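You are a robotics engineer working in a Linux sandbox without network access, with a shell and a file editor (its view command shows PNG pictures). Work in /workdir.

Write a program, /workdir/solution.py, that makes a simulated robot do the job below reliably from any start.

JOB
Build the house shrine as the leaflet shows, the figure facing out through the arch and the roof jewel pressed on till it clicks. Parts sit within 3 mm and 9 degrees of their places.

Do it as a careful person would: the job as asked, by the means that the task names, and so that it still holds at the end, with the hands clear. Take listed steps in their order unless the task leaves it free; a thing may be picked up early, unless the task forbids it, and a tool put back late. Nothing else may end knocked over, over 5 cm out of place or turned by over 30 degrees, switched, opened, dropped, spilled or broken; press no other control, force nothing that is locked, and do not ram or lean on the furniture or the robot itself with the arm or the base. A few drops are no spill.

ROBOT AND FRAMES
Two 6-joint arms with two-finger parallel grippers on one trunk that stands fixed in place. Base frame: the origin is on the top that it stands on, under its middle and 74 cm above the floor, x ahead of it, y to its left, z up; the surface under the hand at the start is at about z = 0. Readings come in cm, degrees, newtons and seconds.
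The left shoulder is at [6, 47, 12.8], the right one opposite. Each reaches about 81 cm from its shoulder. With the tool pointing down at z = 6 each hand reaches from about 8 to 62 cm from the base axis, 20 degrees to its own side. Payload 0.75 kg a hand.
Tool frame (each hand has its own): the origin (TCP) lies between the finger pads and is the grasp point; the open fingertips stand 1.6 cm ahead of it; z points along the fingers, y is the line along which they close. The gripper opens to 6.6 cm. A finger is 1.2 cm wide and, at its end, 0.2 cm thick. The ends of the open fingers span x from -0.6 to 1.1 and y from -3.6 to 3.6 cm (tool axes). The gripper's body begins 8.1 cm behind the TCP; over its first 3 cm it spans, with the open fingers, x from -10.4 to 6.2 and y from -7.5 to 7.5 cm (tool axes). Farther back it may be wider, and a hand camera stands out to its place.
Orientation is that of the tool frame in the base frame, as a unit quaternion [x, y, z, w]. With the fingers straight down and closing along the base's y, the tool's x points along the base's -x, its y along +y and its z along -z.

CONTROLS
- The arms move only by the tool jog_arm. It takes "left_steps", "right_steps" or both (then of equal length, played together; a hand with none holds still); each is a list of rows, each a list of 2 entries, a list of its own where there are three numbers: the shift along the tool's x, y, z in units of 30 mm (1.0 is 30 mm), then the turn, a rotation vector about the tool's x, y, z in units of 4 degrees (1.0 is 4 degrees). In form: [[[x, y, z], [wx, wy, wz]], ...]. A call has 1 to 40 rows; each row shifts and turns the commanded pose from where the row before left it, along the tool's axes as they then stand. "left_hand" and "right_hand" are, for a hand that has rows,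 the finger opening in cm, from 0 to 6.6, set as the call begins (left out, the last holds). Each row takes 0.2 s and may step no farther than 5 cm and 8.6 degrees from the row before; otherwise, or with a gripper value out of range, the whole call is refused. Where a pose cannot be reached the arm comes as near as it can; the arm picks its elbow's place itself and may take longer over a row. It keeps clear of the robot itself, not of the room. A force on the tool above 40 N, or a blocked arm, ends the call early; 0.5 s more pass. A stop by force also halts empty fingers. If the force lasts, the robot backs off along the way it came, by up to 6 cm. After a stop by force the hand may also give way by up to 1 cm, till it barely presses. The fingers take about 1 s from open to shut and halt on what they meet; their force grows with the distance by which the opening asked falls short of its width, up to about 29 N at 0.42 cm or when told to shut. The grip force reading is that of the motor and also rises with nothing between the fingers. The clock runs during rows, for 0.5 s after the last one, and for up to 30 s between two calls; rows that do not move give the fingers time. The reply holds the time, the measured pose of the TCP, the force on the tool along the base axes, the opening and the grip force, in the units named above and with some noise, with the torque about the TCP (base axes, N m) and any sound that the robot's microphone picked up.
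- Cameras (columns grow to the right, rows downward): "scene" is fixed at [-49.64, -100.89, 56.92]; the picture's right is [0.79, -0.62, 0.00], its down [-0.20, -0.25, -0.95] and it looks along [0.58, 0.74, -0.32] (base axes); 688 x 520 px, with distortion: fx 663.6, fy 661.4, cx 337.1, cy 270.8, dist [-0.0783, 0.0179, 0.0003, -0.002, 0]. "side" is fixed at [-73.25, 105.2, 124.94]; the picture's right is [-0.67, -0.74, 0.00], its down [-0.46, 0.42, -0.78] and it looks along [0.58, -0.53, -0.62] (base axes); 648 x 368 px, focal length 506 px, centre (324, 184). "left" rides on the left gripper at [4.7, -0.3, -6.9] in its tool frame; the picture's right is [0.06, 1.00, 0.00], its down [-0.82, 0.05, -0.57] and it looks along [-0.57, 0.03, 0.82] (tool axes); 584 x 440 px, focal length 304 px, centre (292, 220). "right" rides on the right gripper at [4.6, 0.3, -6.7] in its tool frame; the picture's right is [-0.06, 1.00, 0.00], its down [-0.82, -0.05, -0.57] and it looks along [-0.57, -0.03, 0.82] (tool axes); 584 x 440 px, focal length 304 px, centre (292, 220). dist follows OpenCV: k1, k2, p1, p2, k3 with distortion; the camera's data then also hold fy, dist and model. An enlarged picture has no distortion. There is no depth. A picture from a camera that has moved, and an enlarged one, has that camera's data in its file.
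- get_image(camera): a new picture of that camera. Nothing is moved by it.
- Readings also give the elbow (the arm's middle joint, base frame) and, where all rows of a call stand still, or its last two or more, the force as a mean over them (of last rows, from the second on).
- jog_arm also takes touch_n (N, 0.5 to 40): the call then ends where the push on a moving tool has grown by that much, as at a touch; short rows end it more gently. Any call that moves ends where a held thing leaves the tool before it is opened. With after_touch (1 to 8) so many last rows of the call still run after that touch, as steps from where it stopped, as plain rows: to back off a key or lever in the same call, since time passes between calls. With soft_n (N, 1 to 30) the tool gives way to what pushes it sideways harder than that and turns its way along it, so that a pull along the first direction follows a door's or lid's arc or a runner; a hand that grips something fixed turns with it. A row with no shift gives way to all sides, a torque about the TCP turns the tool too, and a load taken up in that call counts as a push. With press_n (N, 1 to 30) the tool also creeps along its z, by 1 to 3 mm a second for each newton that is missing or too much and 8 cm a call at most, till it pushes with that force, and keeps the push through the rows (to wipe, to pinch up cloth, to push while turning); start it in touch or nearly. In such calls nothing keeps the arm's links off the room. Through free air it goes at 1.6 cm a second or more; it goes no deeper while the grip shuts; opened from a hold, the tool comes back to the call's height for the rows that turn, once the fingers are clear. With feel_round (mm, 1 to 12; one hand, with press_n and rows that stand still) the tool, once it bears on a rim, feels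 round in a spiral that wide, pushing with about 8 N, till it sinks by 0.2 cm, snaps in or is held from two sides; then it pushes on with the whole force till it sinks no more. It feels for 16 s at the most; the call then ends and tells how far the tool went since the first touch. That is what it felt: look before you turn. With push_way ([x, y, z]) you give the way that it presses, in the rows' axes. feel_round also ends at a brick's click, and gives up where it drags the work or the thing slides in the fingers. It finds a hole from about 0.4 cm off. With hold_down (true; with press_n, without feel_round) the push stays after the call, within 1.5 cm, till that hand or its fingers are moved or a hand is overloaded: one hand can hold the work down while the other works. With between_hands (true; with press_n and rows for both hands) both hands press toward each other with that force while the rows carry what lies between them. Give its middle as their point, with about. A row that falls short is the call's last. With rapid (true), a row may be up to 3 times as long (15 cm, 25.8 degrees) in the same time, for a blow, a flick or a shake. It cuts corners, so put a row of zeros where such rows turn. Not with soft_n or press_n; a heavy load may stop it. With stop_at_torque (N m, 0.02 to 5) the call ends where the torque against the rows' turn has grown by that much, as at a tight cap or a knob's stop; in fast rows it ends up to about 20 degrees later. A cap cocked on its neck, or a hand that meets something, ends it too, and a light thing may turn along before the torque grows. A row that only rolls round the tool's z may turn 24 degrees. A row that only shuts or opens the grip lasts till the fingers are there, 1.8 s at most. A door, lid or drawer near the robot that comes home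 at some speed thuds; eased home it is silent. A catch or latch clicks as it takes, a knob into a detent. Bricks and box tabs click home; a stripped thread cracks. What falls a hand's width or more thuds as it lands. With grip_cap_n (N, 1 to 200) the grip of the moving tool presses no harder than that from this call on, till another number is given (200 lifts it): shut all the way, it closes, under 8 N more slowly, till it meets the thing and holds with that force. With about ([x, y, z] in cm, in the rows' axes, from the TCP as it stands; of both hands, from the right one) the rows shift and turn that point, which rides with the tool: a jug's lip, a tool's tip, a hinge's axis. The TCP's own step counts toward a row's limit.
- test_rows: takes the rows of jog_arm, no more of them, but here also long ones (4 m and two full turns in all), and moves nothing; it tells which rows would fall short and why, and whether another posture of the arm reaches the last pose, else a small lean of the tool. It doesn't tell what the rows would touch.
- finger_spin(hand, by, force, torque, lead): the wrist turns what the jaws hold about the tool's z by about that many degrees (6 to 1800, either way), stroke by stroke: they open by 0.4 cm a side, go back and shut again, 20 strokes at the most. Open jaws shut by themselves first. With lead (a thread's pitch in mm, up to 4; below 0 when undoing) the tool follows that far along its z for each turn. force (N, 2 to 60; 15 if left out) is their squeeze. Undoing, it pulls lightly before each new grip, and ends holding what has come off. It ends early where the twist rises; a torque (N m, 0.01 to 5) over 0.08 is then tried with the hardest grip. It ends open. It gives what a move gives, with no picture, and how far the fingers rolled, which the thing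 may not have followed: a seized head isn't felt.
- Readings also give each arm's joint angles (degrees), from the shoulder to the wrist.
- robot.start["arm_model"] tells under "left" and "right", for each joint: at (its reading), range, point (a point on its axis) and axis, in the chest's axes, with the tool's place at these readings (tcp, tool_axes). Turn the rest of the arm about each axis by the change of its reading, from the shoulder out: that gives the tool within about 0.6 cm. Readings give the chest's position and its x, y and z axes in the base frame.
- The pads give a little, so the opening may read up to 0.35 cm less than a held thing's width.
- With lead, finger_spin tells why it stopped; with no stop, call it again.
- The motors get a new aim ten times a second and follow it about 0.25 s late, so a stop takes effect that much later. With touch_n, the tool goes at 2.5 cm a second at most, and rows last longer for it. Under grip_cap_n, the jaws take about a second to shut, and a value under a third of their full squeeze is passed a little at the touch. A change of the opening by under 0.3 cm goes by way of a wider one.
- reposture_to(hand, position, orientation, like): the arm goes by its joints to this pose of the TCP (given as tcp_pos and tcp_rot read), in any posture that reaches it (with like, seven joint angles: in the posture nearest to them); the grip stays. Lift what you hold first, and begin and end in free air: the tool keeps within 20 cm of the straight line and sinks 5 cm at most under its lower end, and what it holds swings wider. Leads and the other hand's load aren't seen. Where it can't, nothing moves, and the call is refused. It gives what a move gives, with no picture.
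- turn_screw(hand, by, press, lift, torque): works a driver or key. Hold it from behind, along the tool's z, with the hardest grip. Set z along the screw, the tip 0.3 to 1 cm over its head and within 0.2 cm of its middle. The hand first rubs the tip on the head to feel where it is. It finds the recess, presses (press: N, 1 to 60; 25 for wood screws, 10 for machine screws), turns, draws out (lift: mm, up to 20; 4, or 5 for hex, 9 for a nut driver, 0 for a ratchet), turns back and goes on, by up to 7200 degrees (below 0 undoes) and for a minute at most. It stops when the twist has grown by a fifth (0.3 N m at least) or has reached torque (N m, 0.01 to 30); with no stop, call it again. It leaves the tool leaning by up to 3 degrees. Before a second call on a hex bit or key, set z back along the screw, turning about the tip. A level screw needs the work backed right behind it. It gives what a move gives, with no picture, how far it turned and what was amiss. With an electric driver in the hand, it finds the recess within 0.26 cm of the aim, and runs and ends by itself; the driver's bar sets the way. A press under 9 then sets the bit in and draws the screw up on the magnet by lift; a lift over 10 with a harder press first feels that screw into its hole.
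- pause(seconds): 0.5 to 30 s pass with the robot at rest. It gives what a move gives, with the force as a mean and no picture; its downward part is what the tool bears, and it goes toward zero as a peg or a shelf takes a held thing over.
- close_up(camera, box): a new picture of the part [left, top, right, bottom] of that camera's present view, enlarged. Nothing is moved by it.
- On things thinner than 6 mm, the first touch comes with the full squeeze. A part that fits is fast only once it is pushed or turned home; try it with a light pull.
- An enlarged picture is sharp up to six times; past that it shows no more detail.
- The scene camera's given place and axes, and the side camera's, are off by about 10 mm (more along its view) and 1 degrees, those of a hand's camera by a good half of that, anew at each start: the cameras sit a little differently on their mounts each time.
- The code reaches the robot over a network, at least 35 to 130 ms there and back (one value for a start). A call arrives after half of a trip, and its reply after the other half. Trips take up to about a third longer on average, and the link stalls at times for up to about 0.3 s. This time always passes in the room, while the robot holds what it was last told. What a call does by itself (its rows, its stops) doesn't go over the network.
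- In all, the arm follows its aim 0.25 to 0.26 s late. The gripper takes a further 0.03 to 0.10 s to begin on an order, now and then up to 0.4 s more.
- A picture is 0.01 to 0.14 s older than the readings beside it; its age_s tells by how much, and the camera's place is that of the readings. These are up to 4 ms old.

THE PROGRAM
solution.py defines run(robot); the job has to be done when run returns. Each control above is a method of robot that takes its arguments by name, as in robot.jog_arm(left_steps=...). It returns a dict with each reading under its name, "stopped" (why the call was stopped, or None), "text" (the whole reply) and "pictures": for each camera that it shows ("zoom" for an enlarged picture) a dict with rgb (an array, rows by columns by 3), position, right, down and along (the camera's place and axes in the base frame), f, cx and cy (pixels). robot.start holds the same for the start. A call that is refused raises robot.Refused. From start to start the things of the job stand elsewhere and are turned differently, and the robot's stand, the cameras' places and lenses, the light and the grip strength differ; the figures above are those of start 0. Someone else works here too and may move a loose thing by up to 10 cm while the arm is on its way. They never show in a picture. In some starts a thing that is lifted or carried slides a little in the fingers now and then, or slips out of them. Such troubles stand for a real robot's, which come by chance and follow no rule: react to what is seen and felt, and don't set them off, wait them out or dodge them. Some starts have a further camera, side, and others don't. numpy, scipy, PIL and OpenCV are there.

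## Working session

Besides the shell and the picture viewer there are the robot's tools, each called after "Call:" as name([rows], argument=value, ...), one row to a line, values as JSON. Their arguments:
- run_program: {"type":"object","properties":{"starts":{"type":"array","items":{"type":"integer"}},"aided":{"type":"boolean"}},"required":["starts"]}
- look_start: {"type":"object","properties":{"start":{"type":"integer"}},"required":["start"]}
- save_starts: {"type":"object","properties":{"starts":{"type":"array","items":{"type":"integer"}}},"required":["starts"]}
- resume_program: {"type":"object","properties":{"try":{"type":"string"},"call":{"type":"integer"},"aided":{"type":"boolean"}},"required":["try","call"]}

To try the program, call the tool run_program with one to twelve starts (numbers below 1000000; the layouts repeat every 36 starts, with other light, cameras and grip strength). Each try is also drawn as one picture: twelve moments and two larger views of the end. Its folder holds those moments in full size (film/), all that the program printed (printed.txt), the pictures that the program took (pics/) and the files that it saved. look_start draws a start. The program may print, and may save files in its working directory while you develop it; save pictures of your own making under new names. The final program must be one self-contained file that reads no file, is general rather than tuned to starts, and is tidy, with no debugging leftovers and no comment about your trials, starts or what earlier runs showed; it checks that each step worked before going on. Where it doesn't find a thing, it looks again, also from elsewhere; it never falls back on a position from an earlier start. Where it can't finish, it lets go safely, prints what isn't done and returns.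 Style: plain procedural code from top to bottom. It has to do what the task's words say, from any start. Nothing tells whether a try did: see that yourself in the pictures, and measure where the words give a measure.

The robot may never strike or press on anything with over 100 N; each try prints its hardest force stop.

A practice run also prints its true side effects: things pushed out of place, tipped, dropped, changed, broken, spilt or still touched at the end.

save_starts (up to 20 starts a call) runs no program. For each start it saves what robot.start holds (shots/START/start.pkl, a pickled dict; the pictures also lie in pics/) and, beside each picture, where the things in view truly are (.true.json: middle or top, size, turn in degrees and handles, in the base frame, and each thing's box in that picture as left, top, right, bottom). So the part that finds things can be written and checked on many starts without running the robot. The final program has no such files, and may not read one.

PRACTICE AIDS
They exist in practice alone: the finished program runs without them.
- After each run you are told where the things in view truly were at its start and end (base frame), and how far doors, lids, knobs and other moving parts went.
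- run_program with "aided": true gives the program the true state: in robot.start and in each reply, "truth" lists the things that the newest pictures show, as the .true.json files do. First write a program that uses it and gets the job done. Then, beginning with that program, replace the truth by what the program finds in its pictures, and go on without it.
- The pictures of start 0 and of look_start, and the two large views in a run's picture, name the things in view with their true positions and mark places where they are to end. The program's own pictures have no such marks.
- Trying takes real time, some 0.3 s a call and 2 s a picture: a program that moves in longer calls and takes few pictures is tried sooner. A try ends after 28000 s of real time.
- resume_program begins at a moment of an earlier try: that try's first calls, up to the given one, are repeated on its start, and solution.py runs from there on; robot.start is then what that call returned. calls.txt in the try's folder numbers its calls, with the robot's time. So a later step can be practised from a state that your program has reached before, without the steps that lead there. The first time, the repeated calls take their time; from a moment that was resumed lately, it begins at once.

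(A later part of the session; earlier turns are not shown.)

```bash
cd /workdir; cat src/i_grip.py src/j_handle.py
```

```text
# ---------------------------------------------------------------- choosing grips and places

RECESS = 0.7
# Where each part belongs on the base, in the leaflet's order.
SEATS = {
    'halo': flat(0, 5.7, DECK - 1), 'lotus': flat(0, PEG, DECK), 'figure': flat(0, PEG, DECK + 1.7),
    **{'post %d' % (n + 1): flat(4.5 * i, 3 + 4.5 * j, DECK - 1) for n, (i, j) in enumerate(CORNERS)},
    'plain': flat(0, 7.5, DECK), 'lattice 1': flat(-4.5, 3, DECK, 90), 'lattice 2': flat(4.5, 3, DECK, 90), 'arch': flat(0, -1.5, DECK),
    'bowl': flat(0, -6.9, DECK - RECESS), 'candlestick 1': flat(-5, -6.9, DECK - RECESS), 'candlestick 2': flat(5, -6.9, DECK - RECESS),
    'lid': flat(0, -6.9, DECK - RECESS + 2.18), 'ceiling': flat(0, 3, DECK + 12), 'roof': flat(0, 3, DECK + 13), 'jewel': flat(0, 3, DECK + 18.12)}
ROUND, QUARTERS, HALVES = range(0, 360, 15), range(0, 360, 90), (0, 180)
TILTS = np.array([0, 12, 24, 36, -18])
Grip = namedtuple('Grip', 'tip width opening yaws turns depth')
# Height of the fingertips on the part, its width there, the opening beforehand, the directions of the grip,
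# the turns of the part that make no difference, and how deep the part goes into its seat.
GRIPS = dict(
    base=Grip(2.45, 0.94, 2.8, QUARTERS, [0], 0.0), halo=Grip(8.2, 0.5, 2.2, [0], HALVES, 1.0),
    lotus=Grip(0.5, 4.35, 6.2, range(0, 90, 15), QUARTERS, 0.9), figure=Grip(3.7, 2.9, 5.2, ROUND, [0], 0.9),
    post=Grip(11.0, 1.8, 3.6, [0], QUARTERS, 1.0), plain=Grip(10.0, 0.5, 1.9, [0], HALVES, 12.0),
    lattice=Grip(8.6, 0.5, 2.2, [0], HALVES, 12.0), arch=Grip(10.4, 0.5, 2.2, [0], HALVES, 12.0),
    bowl=Grip(1.5, 4.0, 6.0, [0], ROUND, RECESS), candlestick=Grip(4.7, 0.98, 3.0, [0], ROUND, RECESS),
    lid=Grip(1.75, 1.24, 3.2, [0], ROUND, 0.62), ceiling=Grip(1.15, 3.0, 5.0, [0], QUARTERS, 1.0),
    roof=Grip(3.9, 3.36, 5.4, [0], QUARTERS, 1.4), jewel=Grip(0.7, 2.25, 4.2, [0], ROUND, 0.9))
PINCH = np.array([0.27, 0.0, 1.6])
LIFT = 4.5
SHIFT_COST = 2.5


def holds(kind):
    """The tool's poses in the frame of a part: one row for each grip, one column for each equivalent turn."""
    grip, rows = GRIPS[kind], []
    for yaw, tilt in product(grip.yaws, TILTS):
        R = aim(yaw, tilt)
        T = pose((0, PEG * (kind == 'base'), grip.tip + 0.5 * abs(R[2, 0]) + 0.4 * abs(R[2, 2])) - R @ (PINCH - (0, 0, 0.4)), R)
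        rows.append([flat(0, 0, 0, turn) @ T for turn in grip.turns])
    return np.array(rows)


HOLDS = {kind: holds(kind) for kind in GRIPS}


def strain(h, tools, rise):
    """How awkward tool poses and the way up from them are for an arm; infinite where it cannot take them."""
    low, high = inverse(h, tools), inverse(h, raised(tools, rise))
    cost = ((np.maximum(62 - high[..., 2], 0) / 24) ** 2 + (np.maximum(35 - low[..., 4], 0) / 15) ** 2 + (low[..., 3] / 90) ** 2
            + (np.maximum(np.abs(low[..., 5]) - 150, 0) / 20) ** 2 + np.maximum(np.abs(low - high).max(-1) / rise - 4, 0) / 3)
    return np.where((np.minimum(slack(low), slack(high)) > 1) & (np.abs(low[..., 3]) < 110), cost, np.inf)


def crowding(tools, rise, gap, space, least=0.15):
    """How little room the hand has at tool poses and on the way up from them; infinite where it has none."""
    balls, room = hand_balls(gap), np.inf
    for height in np.linspace(0, rise, 2 + int(rise / 3)):
        points = np.moveaxis(raised(tools, height)[..., :3, :] @ np.c_[balls[:, :3], np.ones(len(balls))].T, -1, -2)
        free = box_distance(points.reshape(-1, 3), space).reshape(points.shape[:-1])
        free = np.minimum(free, np.where(balls[:, 3] > 1, points[..., 2] - 0.5, 9)) - balls[:, 3]
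        room = np.minimum(room, np.min(free - 0.6 * (balls[:, 3] > 1), axis=-1))
    return np.where(room > least, 0.5 / np.clip(room, 0.15, 2.0), np.inf)


def seat_rise(name):
    return GRIPS[kind_of(name)].depth + 3.0


def room_costs(name, T, rise, things):
    """The cost of each grip and turn for the tilt that it needs and for the room that it has among the things."""
    kind = kind_of(name)
    near = {n: P for n, P in things.items() if n != name and (n == 'leaflet' or norm(P[:2, 3] - T[:2, 3]) < 32)}
    tilts = np.tile(TILTS, len(GRIPS[kind].yaws))[:, None]
    return crowding(T @ HOLDS[kind], rise, GRIPS[kind].opening, obstacles('left', things=near, partner=False)) + (tilts / 70) ** 2


def costs(name, T, rise, things):
    """The cost of having a part in hand at a pose, for each arm, grip and turn."""
    return np.array([strain(h, T @ HOLDS[kind_of(name)], rise) for h in SIDE]) + room_costs(name, T, rise, things)


def fits_arm(h, name, tool, rise, things, least=0.15):
    """Whether the whole arm has room at a tool pose and above it."""
    hand, space = hand_balls(GRIPS[kind_of(name)].opening), obstacles(h, [name], things, partner=False)
    return all(clearance(h, inverse(h, raised(tool, z)), hand, space)[0] > least for z in (0, rise))


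def choose_grip(name, target, rise, things):
    """The cost, the arm and the hold that best suit both picking a part up and putting it at the target."""
    hold, hands = HOLDS[kind_of(name)], list(SIDE)
    pick, place = costs(name, things[name], LIFT, things), costs(name, target, rise, things)
    for _ in range(60):
        total = pick + place.min(2, keepdims=True)
        arm, grip, first = np.unravel_index(total.argmin(), total.shape)
        last = place[arm, grip].argmin()
        if np.isinf(total.min()):
            break
        if not fits_arm(hands[arm], name, target @ hold[grip, last], rise, things):
            place[arm, grip, last] = np.inf
        elif not fits_arm(hands[arm], name, things[name] @ hold[grip, first], LIFT, things):
            pick[arm, grip, first] = np.inf
        else:
            return total.min(), hands[arm], hold[grip, first]
    return np.inf, None, None


def foreseen(site, name):
    """The things as they will stand when it is a part's turn."""
    earlier = list(SEATS)[:list(SEATS).index(name)]
    return {**THINGS, 'base': site, **{part: site @ SEATS[part] for part in earlier}}


def covered(poses, name):
    """Points spread over the ground that a thing covers at each of some poses."""
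    a, b = BLOCKS[kind_of(name)][0][:2]
    points = np.array(list(product(np.linspace(-a, a, 2 + int(a)), np.linspace(-b, b, 2 + int(b)), [0.5], [1])))
    return (poses[..., :3, :] @ points.T).swapaxes(-1, -2)


def gaps(points, names):
    """How far each of an array of points stays from the named things."""
    space = obstacles('left', things={n: THINGS[n] for n in names}, partner=False)
    return box_distance(points.reshape(-1, 3), space).reshape(points.shape[:-1])


def way(A, B):
    """Poses on the straight way from one to another."""
    step = between(A, B)
    return np.array([nudge(A, step * share) for share in np.linspace(0, 1, 2 + int(norm(step[:3]) / 2 + norm(step[3:]) * 6))])


def resting_place(name, site):
    """A free place on the table, off the base's way to its site, where a part can be put down and taken to its seat from."""
    kind, here, seat, later = kind_of(name), THINGS[name], site @ SEATS[name], foreseen(site, name)
    spots = GROUND[::6, ::6][free_ground([name])[::6, ::6]]
    swept = covered(way(THINGS['base'], site), 'base').reshape(-1, 3)
    room = np.minimum(gaps(spots, set(THINGS) - {name}), cdist(spots, swept).min(1) - 1) - BLOCKS[kind][0][0]
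    keep = (room > 2.5) & (spots[:, 0] > 12) & (np.abs(spots[:, 1]) < 40)
    turns = range(0, 360 // len(GRIPS[kind].turns), 45)
    places = np.array([flat(x, y, 0, yaw) for x, y, _ in spots[keep] for yaw in turns])
    there = np.array([strain(h, places[:, None, None] @ HOLDS[kind], LIFT) for h in SIDE]).min(3)
    total = 8 / np.minimum(np.repeat(room[keep], len(turns)), 8) + np.linalg.norm(places[:, :2, 3] - here[:2, 3], axis=1) / 50
    for T, rise, things in ((here, LIFT, THINGS), (seat, seat_rise(name), later)):
        total = total + (there + costs(name, T, rise, things).min(2)[:, None]).min((0, 2))
    for T in places[np.argsort(total)[:12]]:
        if choose_grip(name, T, LIFT, THINGS)[1] and choose_grip(name, seat, seat_rise(name), {**later, name: T})[1]:
            return T
    raise Trouble('no place to put the %s down' % name)


def site_cost(site, blockers):
    """The cost of building at a site, and all small parts that have to be put elsewhere first."""
    total, blockers = 0.0, list(blockers)
    for name, seat in SEATS.items():
        things = {n: T for n, T in foreseen(site, name).items() if n == name or n not in blockers or T is not THINGS[n]}
        cost = np.inf if name in blockers else choose_grip(name, site @ seat, seat_rise(name), things)[0]
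        if name in SMALL and cost > 3.5:
            aside = choose_grip(name, site @ seat, seat_rise(name), {**things, name: raised(site @ seat, 0.5)})[0]
            if name in blockers or aside + SHIFT_COST < cost:
                cost, blockers = aside + SHIFT_COST, blockers + [name] * (name not in blockers)
        total += min(cost, 40)
    return total, blockers


def building_site():
    """The place for the base from which the arms best reach all seats, and the small parts that are in the way there."""
    here, fixed = THINGS['base'], set(THINGS) - set(SMALL) - {'base'}
    sites = np.array([here] + [flat(x, y, 0, yaw_of(here) + turn) for x, y, turn in product(range(16, 42, 2), range(-13, 11, 2), range(-24, 25, 12))])
    points = covered(sites, 'base')
    room = np.minimum(gaps(points, fixed), np.linalg.norm(points, axis=2) - 7).min(1)
    sites, room = (a[(room > 1.2) | (np.arange(len(room)) == 0)] for a in (sites, room))
    effort = 6 / np.clip(room, 1, 6) + [norm(between(here, T) * (1, 1, 1, 12, 12, 12)) / 12 + 1.5 * (n > 0) for n, T in enumerate(sites)]
    total = effort.copy()
    for name, seat in SEATS.items():
        things = foreseen(np.eye(4), name)
        built = {n: T for n, T in things.items() if T is not THINGS[n]}
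        pick = costs(name, THINGS[name], LIFT, {n: T for n, T in things.items() if n not in built}).min(2)
        if name in SMALL:
            pick = np.minimum(pick, min(pick.min(), 9) + SHIFT_COST)
        place = np.array([strain(h, (sites @ seat)[:, None, None] @ HOLDS[kind_of(name)], seat_rise(name)) for h in SIDE])
        place = place + room_costs(name, seat, seat_rise(name), built)
        total += np.minimum((place.min(3) + pick[:, None]).min((0, 2)), 40)
    options, checked = [], []
    for n in np.argsort(total)[:200]:
        swept = covered(way(here, sites[n]), 'base')
        if n == 0 or gaps(swept, fixed).min() > min(1.0, room[0] - 0.3):
            blockers = [name for name in SMALL if n and gaps(swept, [name]).min() < 1.2]
            options.append((total[n] + SHIFT_COST * len(blockers), n, blockers))
    for _, n, blockers in sorted(options):
        if len(checked) > 5 and min(checked)[0] < 45 or len(checked) > 20:
            break
        if all(norm(between(sites[n], sites[m]) * (1, 1, 1, 12, 12, 12)) > 3 for _, m, _ in checked):
            if n == 0 or choose_grip('base', sites[n], LIFT, {k: T for k, T in THINGS.items() if k not in blockers})[1]:
                cost, blockers = site_cost(sites[n], blockers)
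                checked.append((cost + effort[n], n, blockers))
    _, n, blockers = min(checked, default=(0, 0, []))
    return sites[n], blockers


# ---------------------------------------------------------------- fine moves, picking up and putting down

SWING = np.array([0.8, 0.0, 1.2, 0.8, 1.0, 0.8])
DRAG = np.array([0.18, 0.4, 0.5, 0.2, 0.35, 0.25])


def correction(h, goal, point):
    """The joint step that brings a point of the tool to where the goal pose has it, sparing the stiff shoulder; and the miss."""
    tool, axes, points = chain(h, ARM[h]['q'])
    miss = np.r_[apply(goal, point) - apply(tool, point), np.degrees(between(tool, goal)[3:])]
    weights = np.array([50, 50, 15, 0.7, 0.7, 2.0])
    J = np.vstack([np.radians(np.cross(axes, apply(tool, point) - points).T), axes.T]) * weights[:, None]
    return np.linalg.solve(J.T @ J + np.diag([0.1, 30, 0.1, 0.3, 0.1, 0.1]), J.T @ (miss * weights)), miss


def play(h, commands, rest=2):
    stopped = send(h, commands, rest)
    if stopped:
        raise Trouble('the %s arm was stopped: %s' % (h, stopped))


def settle(h, goal, point, tolerance, bias=None):
    """Come down on a tool pose again and again, each joint's slack taken up the same way, till a point of the tool
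    is within tolerance. Gives the bias of the commands that does it."""
    low, high = inverse(h, goal), inverse(h, raised(goal, 2.5))
    back = np.where(high >= low, 1, -1)
    preload, bias = back * np.maximum(SWING - np.abs(high - low), 0), -back * DRAG if bias is None else bias
    for attempt in range(14):
        stroke = [(1.0, 0.8), (2.5, 1), (1.5, 0.6), (0.6, 0), (0, 0)][int(ARM[h]['tool'][2, 3] > goal[2, 3] + 1.2):]
        play(h, [inverse(h, raised(goal, up)) + preload * out + bias for up, out in stroke])
        step, miss = correction(h, goal, point)
        if norm(miss[:2]) < tolerance * max(1, attempt / 5) and abs(miss[2]) < 0.2 + tolerance / 2:
            break
        bias = bias + step * max(1 - 0.25 * attempt, 0.5)
    return bias


def lower(h, goal, bias, start, end, step=0.1):
    """Go straight down from one height over a tool pose to another. Tells how far over the pose the tool has stopped."""
    heights = np.linspace(start, end, 1 + int(np.ceil(abs(start - end) / step)))[1:]
    play(h, [inverse(h, raised(goal, z)) + bias for z in heights])
    return ARM[h]['tool'][2, 3] - goal[2, 3]


def bear_down(h, goal, bias, start, end, enough=0.2, step=0.1):
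    """Lower the tool, and follow up for as long as it lags but still sinks. Tells how far over the pose it has stopped."""
    left, aim_at = lower(h, goal, bias, start, end, step), end
    for _ in range(4):
        if left - end < enough:
            break
        more = min(left - end, 0.3)
        left, before, aim_at = lower(h, goal, bias, aim_at, aim_at - more), left, aim_at - more
        if before - left < 0.06:
            break
    return left


def lift_hand(h, height, pace=0.4):
    """Go straight up, as far as the arm reaches."""
    path = straight(h, ARM[h]['tool'], raised(ARM[h]['tool'], height))
    path = [q for q in path if q[2] > LOWEST[2] - 6]
    if path:
        follow(h, [path], 1, pace)


def owner_of(name):
    return next((owner for owner, parts in STORED.items() if name in parts), name)


def beside(T, but=()):
    """The models and poses of the known things round a place."""
    return known([name for name, P in THINGS.items() if name in but or norm(P[:2, 3] - T[:2, 3]) > 24])


def sight(h, name):
    """Look at a thing from the hand that hovers over it, and note its exact place. Tells whether it is there."""
    owner = owner_of(name)
    family, T = [owner] + list(STORED.get(owner, {})), THINGS[owner]
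    view = look(h, bounds(owner, T, 1.5))
    found = locate([view], whole(owner), T, spread((0.4, 0.4, 0.08), (0.3, 0.3, 1.0 if owner in STORED else 2.5)), beside(T, family))
    there = found['share'] > 0.5 and found['suits'] > 0.2
    if there:
        put(owner, found['T'])
    return there


def find_again(name):
    """Search for a thing that is not where it was."""
    owner = owner_of(name)
    place = THINGS[owner][:3, 3]
    forget(owner)
    seek([owner], [], place)


def grasp(name, target, rise):
    """Close a hand on a thing, with a grip that also suits its target. Gives the hand."""
    grip = GRIPS[kind_of(name)]
    for attempt in range(4):
        _, h, hold = choose_grip(name, target, rise, THINGS)
        if h is None:
            raise Trouble('no grip on the %s is within reach' % name)
        park(other(h))
        set_gap(h, grip.opening, 3)
        go(h, inverse(h, raised(THINGS[name] @ hold, LIFT)), 3)
        if sight(h, name):
            goal = THINGS[name] @ hold
            bias = settle(h, raised(goal, 1.6), PINCH, 0.1)
            if bear_down(h, goal, bias, 1.6, 0, 0.12, 0.2) < 0.4:
                off = apply(inv(ARM[h]['tool']) @ goal, PINCH) - PINCH
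                set_gap(h, 0, 5)
                if abs(ARM[h]['gap'] - grip.width + 0.1) < 0.25 + 0.08 * grip.width:
                    ARM[h]['held'] = (name, pose(off * (1, 0, 1)) @ inv(hold))
                    STORED.get(owner_of(name), {}).pop(name, None)
                    del THINGS[name]
                    return h
                set_gap(h, grip.opening, 5)
            lift_hand(h, LIFT)
        find_again(name)
    raise Trouble('the %s could not be grasped' % name)


def held_pose(h):
    return ARM[h]['tool'] @ ARM[h]['held'][1]


def carry(h, target, rise, shift):
    """Take the held part to its target plus a shift, at the handiest of its equivalent turns. Gives the target at that turn."""
    name, inside = ARM[h]['held']
    grip = GRIPS[kind_of(name)]
    targets = np.array([target @ flat(0, 0, 0, turn) for turn in grip.turns])
    tools = targets @ inv(inside)
    cost = strain(h, tools, rise) + crowding(tools, rise, grip.opening, obstacles(h, partner=False), -0.15)
    for n in np.argsort(cost)[:np.isfinite(cost).sum()]:
        if fits_arm(h, name, tools[n], rise, THINGS, -0.15):
            go(h, inverse(h, moved(tools[n], shift)))
            return targets[n]
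    raise Trouble('the place of the %s is out of reach' % name)


def release(h):
    """Take the strain off the held part, let go of it and draw the hand up."""
    arm = ARM[h]
    name, THINGS[arm['held'][0]] = arm['held'][0], held_pose(h)
    send(h, [arm['q'] + np.clip(arm['command'] - arm['q'], -BAND, BAND)], 1)
    arm['held'] = None
    set_gap(h, GRIPS[kind_of(name)].opening, 5)
    lift_hand(h, LIFT)


def put_down(h, place):
    """Stand the held part on the table."""
    name, inside = ARM[h]['held']
    place = carry(h, place, LIFT, (0, 0, 2.5))
    goal = place @ inv(inside)
    bias = settle(h, raised(goal, 0.8), inside[:3, 3], 0.3)
    bear_down(h, goal, bias, 0.8, -0.2)
    release(h)
    THINGS[name] = flat(*THINGS[name][:2, 3], 0, yaw_of(place))
    if not sight(h, name):
        find_again(name)


def shift_aside(name, site):
    place = resting_place(name, site)
    h = grasp(name, place, LIFT)
    lift_hand(h, LIFT)
    put_down(h, place)


def slide_base(site):
    """Draw the base over the table by its peg."""
    h = grasp('base', site, LIFT)
    inside = ARM[h]['held'][1]
    start = held_pose(h)
    follow(h, [inverse(h, way(start, flat(*site[:2, 3], start[2, 3], yaw_of(site)))[1:] @ inv(inside))], 2, 0.25)
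    release(h)
    found = examine('base', flat(*THINGS.pop('base')[:2, 3], 0, yaw_of(site)))[1]
    if found is None:
        seek(['base'], [], site[:3, 3])
    else:
        put('base', found)


def prepare_site():
    """Bring the base to where both arms can build on it."""
    for attempt in range(3):
        site, blockers = building_site()
        for name in blockers:
            shift_aside(name, site)
        if norm(between(THINGS['base'], site)) < 0.01:
            break
        slide_base(site)
        if norm(between(THINGS['base'], site) * (1, 1, 1, 0, 0, 12)) < 1.5:
            break
    put('base', level(THINGS['base']))
```

```bash
cd /workdir; cat src/k_build.py src/l_main.py exp/log.py
```

```text
# ---------------------------------------------------------------- seating the parts

POSTS = ['post 1', 'post 2', 'post 3', 'post 4']
PANELS = {'plain': POSTS[:2], 'lattice 1': POSTS[::2], 'lattice 2': POSTS[1::2], 'arch': POSTS[2:]}
# The parts that each part stands on or in; the others stand on the base itself.
SUPPORTS = dict(PANELS, figure=['lotus'], lid=['bowl'], ceiling=POSTS, roof=['ceiling'], jewel=['roof'])
GAP = 0.4  # how far over its seat's mouth a part is lined up


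def nearest_turn(name, T, like):
    """The equivalent of a part's pose that is turned most like another."""
    turns = GRIPS[kind_of(name)].turns
    off = yaw_of(like) - yaw_of(T)
    return T @ flat(0, 0, 0, off if turns == ROUND else off - wrap(off, 360 / len(turns)))


def seat_of(name):
    """Where a part has to go, given how its supports stand."""
    seat, supports = SEATS[name], SUPPORTS.get(name, [])
    if not supports:
        return THINGS['base'] @ seat
    meant, found = [], []
    for support in supports:
        point = seat[:3, 3] + (0, 0, GRIPS[kind_of(name)].depth)
        if len(supports) > 1:
            point[:2] = SEATS[support][:2, 3] + 0.16 * (name in PANELS) * (seat - SEATS[support])[:2, 3]
        meant.append(point)
        found.append(apply(STORED['base'][support] @ inv(SEATS[support]), point))
    meant, found = np.array(meant), np.array(found)
    a, b = ((p - p.mean(0)) @ (1, 1j, 0) for p in (meant, found))
    turn = np.degrees(np.angle(np.vdot(a, b))) if len(supports) > 1 else yaw_of(STORED['base'][supports[0]]) * (0.5 if name == 'figure' else 1)
    return THINGS['base'] @ moved(seat, np.mean(found - meant, axis=0)) @ flat(0, 0, 0, turn)


def key_points(name, T):
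    """The points of a part at a pose, and of its seat, that a camera should see."""
    kind = kind_of(name)
    a, b, _, _, _ = BLOCKS[kind][0]
    ring = np.array([(i * a, j * b, 0) for i, j in CORNERS]) * (0.7 if BLOCKS[kind][0][4] else 1.05)
    top = min(BLOCKS[kind][-1][3], GRIPS[kind].tip)
    mouth = raised(THINGS['base'] @ SEATS[name], GRIPS[kind].depth + 0.1)
    return np.r_[apply(T, ring + (0, 0, 0.5)), apply(T, ring + (0, 0, top)), apply(mouth, ring)]


def observe(h, name, T, moves):
    """Pictures of a part at the shrine: from the hand at it, and from the other hand, which first takes up so many new places."""
    arm, g, points = ARM[h], other(h), key_points(name, T)
    size = norm(np.ptp(points, axis=0))
    frame = np.r_[points + (2.5, 2.5, 1.5), points - (2.5, 2.5, 2.5), points + (2.5, -2.5, 0), points - (2.5, -2.5, 0)]
    views, eyes = [look(h, frame)], [camera(g)['T'][:3, 3]] * (moves == 1)
    if moves < 2:
        views.append(look(g, frame))
    hand, depth = hand_balls(GRIPS[kind_of(name)].opening, arm['held']), T[2, 3] - (THINGS['base'] @ SEATS[name])[2, 3]
    spare = np.concatenate([np.concatenate(arm_balls(h, inverse(h, raised(arm['tool'], z)), hand)) for z in (-depth, -depth / 2, 3)])
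    for _ in range(moves):
        if face(g, points, far=(14 + 0.5 * size, 22 + 0.7 * size), rise=(12, 48), skip=[name], unlike=eyes, spare=spare):
            views.append(look(g, frame))
            eyes.append(views[-1]['T'][:3, 3])
    return views


def gauge(h, name, views, guess, doubt, yaws=(0,)):
    """Measure a part at the shrine together with its supports. Gives its body, or None where the shrine is not as it was."""
    base, kind, supports = THINGS['base'], kind_of(name), SUPPORTS.get(name, [])
    parts = {part: T for part, T in STORED['base'].items() if part != name}
    others = beside(base, ['base', name] + list(parts)) + [(fingers(ARM[h]['gap']), ARM[h]['tool'])]
    pivot, shrine = key_points(name, guess)[-4:].mean(0), whole('base', [name])
    for view in views:
        found = locate([view], shrine, base, spread(0.3, 0.5, lever=pivot - base[:3, 3]), others + [(SHAPES[kind], guess)])
        view['anchored'] = found['share'] > 0.5
        if view['anchored']:
            move_view(view, base @ inv(found['T']))
    views = [view for view in views if view['anchored'] or view['arm'] == h]
    if len(views) < 2:
        return None
    part = recognise(views, SHAPES[kind], guess, doubt, yaws, others + [(shrine, base)])
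    part['guess'] = part['T']
    bodies = [part, body(whole('base', [name] + supports), base, spread(0.005, 0.02))]
    bodies += [body(SHAPES[kind_of(s)], base @ parts[s], spread(0.05, (0.3, 0.3, 2.0))) for s in supports]
    part['error'] = np.sqrt(np.diag(fit(views, bodies, others, pivot))[:6])
    if part['share'] > 0.45:
        for support, b in zip(supports, bodies[2:]):
            STORED['base'][support] = nearest_turn(support, inv(bodies[1]['T']) @ b['T'], SEATS[support])
        put('base', base)
    return part


def measure_held(h, moves, yaws=(0,)):
    """Find how the held part lies in the hand, as the shrine's place counts it."""
    name = ARM[h]['held'][0]
    for attempt in range(3):
        T = held_pose(h)
        doubt = spread(0.25 + 0.15 * attempt, 2.0 + 2 * attempt, lever=apply(ARM[h]['tool'], PINCH) - T[:3, 3])
        part = gauge(h, name, observe(h, name, T, 2 if attempt else moves), T, doubt, yaws)
        if part and part['share'] > 0.45:
            ARM[h]['held'] = (name, inv(ARM[h]['tool']) @ part['T'])
            return
    raise Trouble('the %s is not seen at the shrine' % name)


def goal_of(h):
    """The tool's pose when the held part sits in its seat."""
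    name, inside = ARM[h]['held']
    return nearest_turn(name, seat_of(name), held_pose(h)) @ inv(inside)


def misfit(name, T):
    """How far a part's pose is off its seat: sideways, upward (cm) and turned (degrees)."""
    seat = seat_of(name)
    off = between(seat, nearest_turn(name, T, seat))
    return norm(off[:2]), off[2], np.degrees(norm(off[3:]))


def insert(h, bias):
    """Lower the lined-up part into its seat. Tells whether it went all the way."""
    goal, depth = goal_of(h), GRIPS[kind_of(ARM[h]['held'][0])].depth
    at = depth - 1 if depth > 2 else 0
    left = bear_down(h, goal, bias, depth + GAP, at - 0.1)
    while at > 0 and left < at + 0.5:
        path = [inverse(h, raised(goal, z)) for z in np.linspace(at, at - 2.2, 8)[1:]]
        play(h, led(h, path))
        at = round(at - 2.2, 1)
        left = bear_down(h, goal, ARM[h]['command'] - path[-1], at, at - 0.1, 0.45 if at else 0.2)
    return left < 0.3


def seat_part(name):
    """Fetch a part and put it in its place on the shrine."""
    kind, seat = kind_of(name), seat_of(name)
    depth = GRIPS[kind].depth
    if name in SMALL and choose_grip(name, seat, seat_rise(name), THINGS)[0] > 7:
        shift_aside(name, THINGS['base'])
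    h = grasp(name, seat, seat_rise(name))
    lift_hand(h, LIFT)
    away = unit((seat - THINGS['base'] @ SEATS['halo'])[:3, 3] * (1, 1, 0)) * (kind in ('lotus', 'figure', 'post'))
    carry(h, seat, seat_rise(name), away + (0, 0, depth + 2.2))
    measure_held(h, 2, dict(lotus=(-30, -15, 0, 15, 30), figure=(-20, 0, 20)).get(kind, [0]))
    bias = None
    for attempt in range(10):
        tolerance = 0.035 if name in PANELS else 0.05
        for check in range(3):
            bias = settle(h, raised(goal_of(h), depth + GAP), ARM[h]['held'][1][:3, 3], tolerance, bias)
            measure_held(h, int(attempt > 0 and check == 0))
            side, _, turn = misfit(name, held_pose(h))
            if side < 2 * tolerance and turn < 2.5:
                break
        if insert(h, bias):
            measure_held(h, 0)
            side, up, turn = misfit(name, held_pose(h))
            if side < 0.25 and up < 0.25 and turn < 6:
                break
        lift_hand(h, goal_of(h)[2, 3] + depth + 1.5 - ARM[h]['tool'][2, 3])
    else:
        raise Trouble('the %s does not go into its seat' % name)
    release(h)
    part = gauge(h, name, observe(h, name, seat_of(name), 0), nearest_turn(name, seat_of(name), THINGS[name]), spread(0.15, 2.0))
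    if part is None or part['share'] < 0.45:
        raise Trouble('the %s is not seen in its seat' % name)
    STORED['base'][name] = nearest_turn(name, inv(THINGS['base']) @ part['T'], SEATS[name])
    put('base', THINGS['base'])
    park(other(h))


def run(robot):
    connect(robot)
    views = learn_arms()
    seek(LARGE, views)
    seek(SMALL, views)
    prepare_site()
    for name in SEATS:
        seat_part(name)
    for h in SIDE:
        park(h)


# ---- development logging (not part of the final program)
import os, pickle, time, traceback, zlib
np.set_printoptions(precision=2, suppress=True, linewidth=200)
DEV = dict(calls=0, n=0, out=None)
DEG = np.array([1, 1, 1, 57.296, 57.296, 57.296])
_print = print


def print(*a):
    if DEV['out'] is None:
        DEV['out'] = open('trace.txt', 'a')
    _print('%6.1f #%d' % (LINK['reply']['time_s'], DEV['calls']), *a, file=DEV['out'], flush=True)
    if 'MOCK' in globals():
        _print('%6.1f' % LINK['reply']['time_s'], *a, flush=True)


class Counted:
    def __init__(s, robot):
        s.r, s.start, s.Refused = robot, robot.start, robot.Refused

    def __getattr__(s, k):
        def f(**a):
            r = getattr(s.r, k)(**a)
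            DEV['calls'] += 1
            extra = [l for l in r['text'].split('\n') if not l.startswith(('left_', 'right_', 'chest', 'time_s'))]
            if k == 'jog_arm' and (r['stopped'] or any('sound' in l or 'hear' in l or 'click' in l or 'thud' in l for l in extra)):
                print('   !!', r['stopped'], extra)
            return r
        return f


def slim(v):
    return {k: (cv2.imencode('.jpg', x, [1, 93, cv2.IMWRITE_JPEG_SAMPLING_FACTOR, cv2.IMWRITE_JPEG_SAMPLING_FACTOR_444])[1] if k == 'img' else x)
            for k, x in v.items() if k not in ('layers', 'hand')}


def state():
    return dict(ARM=ARM, SHOULDER=SHOULDER, THINGS=THINGS, STORED=STORED, ROOM=ROOM, SEEN=SEEN, calls=DEV['calls'])


def checkpoint(tag):
    pickle.dump(state(), open('state_%s.pkl' % tag.replace(' ', ''), 'wb'))
    if 'MOCK' in globals():
        pickle.dump(MOCK.__dict__, open('mock_%s.pkl' % tag.replace(' ', ''), 'wb'))
    print('CHECKPOINT', tag, 'cpu %.0f' % time.process_time())


def load_state(path):
    S = pickle.load(open(path, 'rb'))
    for h in SIDE:
        ARM[h].update(S['ARM'][h])
        SHOULDER[h][:] = S['SHOULDER'][h]
    for k in ('THINGS', 'STORED', 'ROOM', 'SEEN'):
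        globals()[k].clear()
        globals()[k].update(S[k])
    DEV['calls'] = S['calls']


def record(kind, **data):
    DEV['n'] += 1
    os.makedirs('rec', exist_ok=True)
    pickle.dump(dict(data, kind=kind), open('rec/%03d_%s_%s.pkl' % (DEV['n'], kind, data.get('name', '').replace(' ', '')), 'wb'))
    return DEV['n']


def wrapped(name):
    def put_in(f):
        inner = globals()[name]
        globals()[name] = lambda *a, **k: f(inner, *a, **k)
    return put_in


@wrapped('gauge')
def _(inner, h, name, views, guess, doubt, yaws=(0,)):
    before, vs = pickle.dumps(state()), [slim(v) for v in views]
    part = inner(h, name, views, guess, doubt, yaws)
    n = record('gauge', name=name, h=h, views=vs, guess=guess, doubt=doubt, yaws=yaws, state=before, T=part and part['T'])
    if part:
        seat = seat_of(name)
        off = between(inv(THINGS['base']) @ seat, inv(THINGS['base']) @ nearest_turn(name, part['T'], seat)) * DEG
        print('  gauge', n, name, ''.join('+' if v.get('anchored') else '-' for v in views), 'share %.2f suits %.2f' % (part['share'], part['suits']),
              'moved', between(guess, part['T']) * DEG, 'off', off, 'sd', part['error'][:3] * 10)
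    else:
        print('  gauge', n, name, 'FAILED', [v.get('anchored') for v in views])
    return part


@wrapped('sight')
def _(inner, h, name):
    owner = owner_of(name)
    T, before, seen = THINGS[owner], pickle.dumps(state()), {}
    old = globals()['locate']

    def spy(views, *a):
        seen.update(view=slim(views[0]), found=old(views, *a))
        return seen['found']
    globals()['locate'] = spy
    there = inner(h, name)
    globals()['locate'] = old
    n = record('sight', name=name, h=h, views=[seen['view']], state=before, T=seen['found']['T'])
    print('  sight', n, name, h, there, 'share %.2f suits %.2f' % (seen['found']['share'], seen['found']['suits']), between(T, seen['found']['T']) * DEG)
    return there


@wrapped('settle')
def _(inner, h, goal, point, tolerance, bias=None):
    calls = DEV['calls']
    bias = inner(h, goal, point, tolerance, bias)
    print('  settle', DEV['calls'] - calls, correction(h, goal, point)[1], 'bias', bias, 'q', np.round(ARM[h]['q']))
    return bias


@wrapped('lower')
def _(inner, h, goal, bias, start, end, step=0.1):
    left = inner(h, goal, bias, start, end, step)
    point = ARM[h]['held'][1][:3, 3] if ARM[h]['held'] else PINCH
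    print('  lower %.2f -> %.2f: %.2f' % (start, end, left), correction(h, goal, point)[1][[0, 1, 3, 4, 5]], LINK['reply'][h + '_ft_force'])
    return left


@wrapped('grasp')
def _(inner, name, target, rise):
    h = inner(name, target, rise)
    print('  grasped', name, h, 'gap', ARM[h]['gap'], LINK['reply'][h + '_gripper_force'], 'tilt %.0f' % (180 - lean_of(ARM[h]['tool'])))
    return h


@wrapped('building_site')
def _(inner):
    site, blockers = inner()
    print('site', THINGS['base'][:2, 3], round(yaw_of(THINGS['base'])), '->', site[:2, 3], round(yaw_of(site)), blockers)
    return site, blockers


def whole_job(robot, resume=None, first=None, last=None):
    robot = Counted(robot)
    connect(robot)
    try:
        if resume:
            load_state(resume)
            take_in(robot.start)
        else:
            views = learn_arms()
            seek(LARGE, views)
            seek(SMALL, views)
            del views
            checkpoint('survey')
        if not first:
            prepare_site()
            checkpoint('site')
        for name in list(SEATS)[list(SEATS).index(first) if first else 0:]:
            print('=====', name)
            seat_part(name)
            checkpoint(name)
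            if name == last:
                break
        for h in SIDE:
            park(h)
    except Exception:
        print(traceback.format_exc())
        _print(traceback.format_exc()[-300:])
    _print('built', len(STORED['base']), LINK['reply']['time_s'], 'cpu %.0f' % time.process_time())


def run(robot):
    tag = os.environ.get('FROM')
    if tag:
        MOCK.__dict__.update(pickle.load(open('mock_%s.pkl' % tag.replace(' ', ''), 'rb')))
        MOCK.cpu = 0
        MOCK.start.update(MOCK.reply())
        order = ['survey', 'site'] + list(SEATS)
        whole_job(robot, 'state_%s.pkl' % tag.replace(' ', ''), None if tag == 'survey' else order[order.index(tag) + 1], os.environ.get('TO'))
    else:
        whole_job(robot)
```

Call:
run_program(starts=[5,7,16,2])

```text
start 5: the program ran to its end; ended at 593 s after 224 calls; force stops 0; side effects: shrine seat is still touched; picture: runs/019_start5/film.png
truly, at the start (base frame, cm): shrine base middle [40.2, -1.3, 1.7], turned 90.0 degrees; lotus seat middle [22.9, -24.2, 1.3], turned 25.0 degrees; robed figure middle [44.4, -17.0, 3.7], turned 91.0 degrees; leaf halo middle [38.2, -43.0, 6.6], turned 2.0 degrees; lattice panel middle [37.4, -25.3, 6.5], turned 2.0 degrees; arch panel middle [37.6, -29.7, 6.5], turned 2.0 degrees; lattice panel middle [37.8, -34.1, 6.5], turned 2.0 degrees; plain panel middle [38.0, -38.5, 6.5], turned 2.0 degrees; grooved post middle [19.9, 33.0, 8.0], turned -56.0 degrees; grooved post middle [22.7, 28.9, 8.0], turned -56.0 degrees; grooved post middle [25.5, 24.7, 8.0], turned -56.0 degrees; grooved post middle [28.3, 20.6, 8.0], turned -56.0 degrees; ceiling board middle [42.6, 17.6, 1.2], turned -84.0 degrees; shrine roof middle [46.6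, 42.0, 3.0], turned 79.0 degrees; candlestick middle [36.2, -15.5, 3.2], turned -149.0 degrees; candlestick middle [26.8, 9.5, 3.2], turned 71.0 degrees
truly, at the end (base frame, cm): shrine base middle [24.6, -5.2, 1.7], turned 101.0 degrees; lotus seat middle [23.0, -5.3, 7.1], turned -163.0 degrees; robed figure middle [44.4, -17.0, 3.7], turned 91.0 degrees; leaf halo middle [19.0, -6.3, 7.0], turned 102.0 degrees; lattice panel middle [37.4, -25.2, 6.5], turned 2.0 degrees; arch panel middle [37.6, -29.7, 6.5], turned 2.0 degrees; lattice panel middle [37.7, -34.1, 6.5], turned 2.0 degrees; plain panel middle [37.9, -38.5, 6.5], turned 2.0 degrees; grooved post middle [19.9, 33.0, 8.0], turned -56.0 degrees; grooved post middle [22.7, 28.9, 8.0], turned -56.0 degrees; grooved post middle [25.5, 24.7, 8.0], turned -56.0 degrees; grooved post middle [28.3, 20.6, 8.0], turned -56.0 degrees; ceiling board middle [42.6, 17.6, 1.2], turned -84.0 degrees; shrine roof middle [46.6, 42.0, 3.0], turned 79.0 degrees; candlestick middle [36.2, -15.5, 3.2], turned -149.0 degrees; candlestick middle [26.8, 9.5, 3.2], turned 71.0 degrees
", line 1820, in f
    r = getattr(s.r, k)(**a)
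           ~~~~~~~~~~~~^^
Refused: row 1 steps farther than a row can; nothing moved

built 1 588.5 cpu 153

start 7: the program ran to its end; ended at 356 s after 107 calls; force stops 0; side effects: none; picture: runs/019_start7/film.png
truly, at the start (base frame, cm): shrine base middle [34.2, -1.3, 1.7], turned -95.0 degrees; lotus seat middle [48.8, -39.4, 1.3], turned -5.0 degrees; robed figure middle [50.5, -12.4, 3.7], turned 46.0 degrees; leaf halo middle [38.5, -39.9, 6.6], turned 3.0 degrees; lattice panel middle [37.6, -22.2, 6.5], turned 3.0 degrees; arch panel middle [37.8, -26.6, 6.5], turned 3.0 degrees; lattice panel middle [38.0, -31.0, 6.5], turned 3.0 degrees; plain panel middle [38.3, -35.4, 6.5], turned 3.0 degrees; grooved post middle [20.9, 35.4, 8.0], turned -90.0 degrees; grooved post middle [20.9, 30.4, 8.0], turned -90.0 degrees; grooved post middle [20.9, 25.4, 8.0], turned -90.0 degrees; grooved post middle [21.0, 20.4, 8.0], turned -90.0 degrees; ceiling board middle [40.9, 16.1, 1.2], turned 176.0 degrees; shrine roof middle [51.5, 40.7, 3.0], turned -66.0 degrees; candlestick middle [54.8, -31.6, 3.2], turned 110.0 degrees; candlestick middle [25.8, -17.3, 3.2], turned 128.0 degrees
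truly, at the end (base frame, cm): shrine base middle [34.2, -1.3, 1.7], turned -95.0 degrees; lotus seat middle [48.8, -39.4, 1.3], turned -5.0 degrees; robed figure middle [50.5, -12.4, 3.7], turned 46.0 degrees; leaf halo middle [38.5, -39.9, 6.6], turned 3.0 degrees; lattice panel middle [37.6, -22.2, 6.5], turned 3.0 degrees; arch panel middle [37.8, -26.6, 6.5], turned 3.0 degrees; lattice panel middle [38.0, -31.0, 6.5], turned 3.0 degrees; plain panel middle [38.3, -35.4, 6.5], turned 3.0 degrees; grooved post middle [20.9, 35.4, 8.0], turned -90.0 degrees; grooved post middle [20.9, 30.4, 8.0], turned -90.0 degrees; grooved post middle [20.9, 25.4, 8.0], turned -90.0 degrees; grooved post middle [21.0, 20.4, 8.0], turned -90.0 degrees; ceiling board middle [40.9, 16.1, 1.2], turned 176.0 degrees; shrine roof middle [51.5, 40.7, 3.0], turned -66.0 degrees; candlestick middle [54.8, -31.6, 3.2], turned 110.0 degrees; candlestick middle [25.8, -17.3, 3.2], turned 128.0 degrees
Traceback (most recent call last):
  File "solution.py", line 1941, in whole_job
    seek(LARGE, views)
    ~~~~^^^^^^^^^^^^^^
  File "solution.py", line 1126, in seek
    raise Trouble('not found: ' + ', '.join(missing))
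<run_path>.Trouble: not found: roof

built 0 355.9 cpu 120

start 16: the program ran to its end; ended at 1433 s after 613 calls; force stops 0; side effects: shrine back is still touched; picture: runs/019_start16/film.png
truly, at the start (base frame, cm): shrine base middle [28.5, -6.6, 1.7], turned -174.0 degrees; lotus seat middle [44.9, -11.9, 1.3], turned 13.0 degrees; robed figure middle [40.6, -47.3, 3.7], turned 166.0 degrees; leaf halo middle [39.8, -38.6, 6.6], turned -3.0 degrees; lattice panel middle [40.6, -20.9, 6.5], turned -3.0 degrees; arch panel middle [40.4, -25.3, 6.5], turned -3.0 degrees; lattice panel middle [40.2, -29.7, 6.5], turned -3.0 degrees; plain panel middle [40.0, -34.1, 6.5], turned -3.0 degrees; grooved post middle [14.5, 31.3, 8.0], turned -70.0 degrees; grooved post middle [16.2, 26.6, 8.0], turned -70.0 degrees; grooved post middle [17.9, 21.9, 8.0], turned -70.0 degrees; grooved post middle [19.6, 17.2, 8.0], turned -70.0 degrees; ceiling board middle [39.3, 22.5, 1.2], turned -86.0 degrees; shrine roof middle [39.2, 41.0, 3.0], turned 96.0 degrees; candlestick middle [32.8, -44.1, 3.2], turned 62.0 degrees; candlestick middle [52.1, -37.7, 3.2], turned 64.0 degrees
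truly, at the end (base frame, cm): shrine base middle [22.2, -4.9, 1.7], turned -163.0 degrees; lotus seat middle [23.1, -7.4, 3.7], turned 16.0 degrees; robed figure middle [23.1, -7.5, 7.8], turned -164.0 degrees; leaf halo middle [24.0, -10.3, 7.0], turned -163.0 degrees; lattice panel middle [40.6, -20.9, 6.5], turned -3.0 degrees; arch panel middle [40.4, -25.3, 6.5], turned -3.0 degrees; lattice panel middle [40.1, -29.7, 6.5], turned -3.0 degrees; plain panel middle [22.2, -12.8, 9.4], turned 20.0 degrees; grooved post middle [28.8, -10.7, 8.4], turned -70.0 degrees; grooved post middle [13.1, -15.6, 2.2], turned -73.0 degrees; grooved post middle [26.1, -2.1, 8.4], turned -73.0 degrees; grooved post middle [17.5, -4.8, 8.4], turned -72.0 degrees; ceiling board middle [39.3, 22.5, 1.2], turned -86.0 degrees; shrine roof middle [39.2, 41.0, 3.0], turned 96.0 degrees; candlestick middle [32.8, -44.1, 3.2], turned 62.0 degrees; candlestick middle [52.1, -37.7, 3.2], turned 64.0 degrees
b
    seat_part(name)
    ~~~~~~~~~^^^^^^
  File "solution.py", line 1770, in seat_part
    measure_held(h, 0)
    ~~~~~~~~~~~~^^^^^^
  File "solution.py", line 1720, in measure_held
    raise Trouble('the %s is not seen at the shrine' % name)
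<run_path>.Trouble: the plain is not seen at the shrine

built 7 1433.3 cpu 346

start 2: the program ran to its end; ended at 855 s after 359 calls; force stops 0; side effects: shrine halo is still touched; picture: runs/019_start2/film.png
truly, at the start (base frame, cm): shrine base middle [36.1, 2.6, 1.7], turned -85.0 degrees; lotus seat middle [20.5, -34.9, 1.3], turned 40.0 degrees; robed figure middle [15.1, -2.4, 3.7], turned -69.0 degrees; leaf halo middle [30.5, -38.0, 6.6], turned -1.0 degrees; lattice panel middle [30.9, -20.2, 6.5], turned -1.0 degrees; arch panel middle [30.8, -24.6, 6.5], turned -1.0 degrees; lattice panel middle [30.7, -29.0, 6.5], turned -1.0 degrees; plain panel middle [30.6, -33.4, 6.5], turned -1.0 degrees; grooved post middle [26.6, 32.5, 8.0], turned -79.0 degrees; grooved post middle [27.6, 27.6, 8.0], turned -79.0 degrees; grooved post middle [28.5, 22.7, 8.0], turned -79.0 degrees; grooved post middle [29.5, 17.8, 8.0], turned -79.0 degrees; ceiling board middle [43.9, 22.2, 1.2], turned -81.0 degrees; shrine roof middle [49.1, 41.4, 3.0], turned -165.0 degrees; candlestick middle [31.8, -48.9, 3.2], turned -7.0 degrees; candlestick middle [50.6, -6.8, 3.2], turned 44.0 degrees
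truly, at the end (base frame, cm): shrine base middle [23.1, 1.2, 1.7], turned -73.0 degrees; lotus seat middle [20.5, -34.9, 1.3], turned 40.0 degrees; robed figure middle [15.5, -20.2, 3.7], turned -1.0 degrees; leaf halo middle [28.7, 3.0, 8.5], turned 105.0 degrees; lattice panel middle [30.9, -20.2, 6.5], turned -1.0 degrees; arch panel middle [30.8, -24.6, 6.5], turned -1.0 degrees; lattice panel middle [30.7, -29.0, 6.5], turned -1.0 degrees; plain panel middle [30.6, -33.6, 6.5], turned -1.0 degrees; grooved post middle [26.6, 32.5, 8.0], turned -79.0 degrees; grooved post middle [27.6, 27.6, 8.0], turned -79.0 degrees; grooved post middle [28.5, 22.7, 8.0], turned -79.0 degrees; grooved post middle [29.5, 17.8, 8.0], turned -79.0 degrees; ceiling board middle [43.9, 22.2, 1.2], turned -81.0 degrees; shrine roof middle [49.1, 41.4, 3.0], turned -165.0 degrees; candlestick middle [31.8, -48.9, 3.2], turned -7.0 degrees; candlestick middle [50.6, -6.8, 3.2], turned 44.0 degrees
Traceback (most recent call last):
  File "solution.py", line 1950, in whole_job
    seat_part(name)
    ~~~~~~~~~^^^^^^
  File "solution.py", line 1776, in seat_part
    raise Trouble('the %s does not go into its seat' % name)
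<run_path>.Trouble: the halo does not go into its seat

built 0 854.6 cpu 184
```

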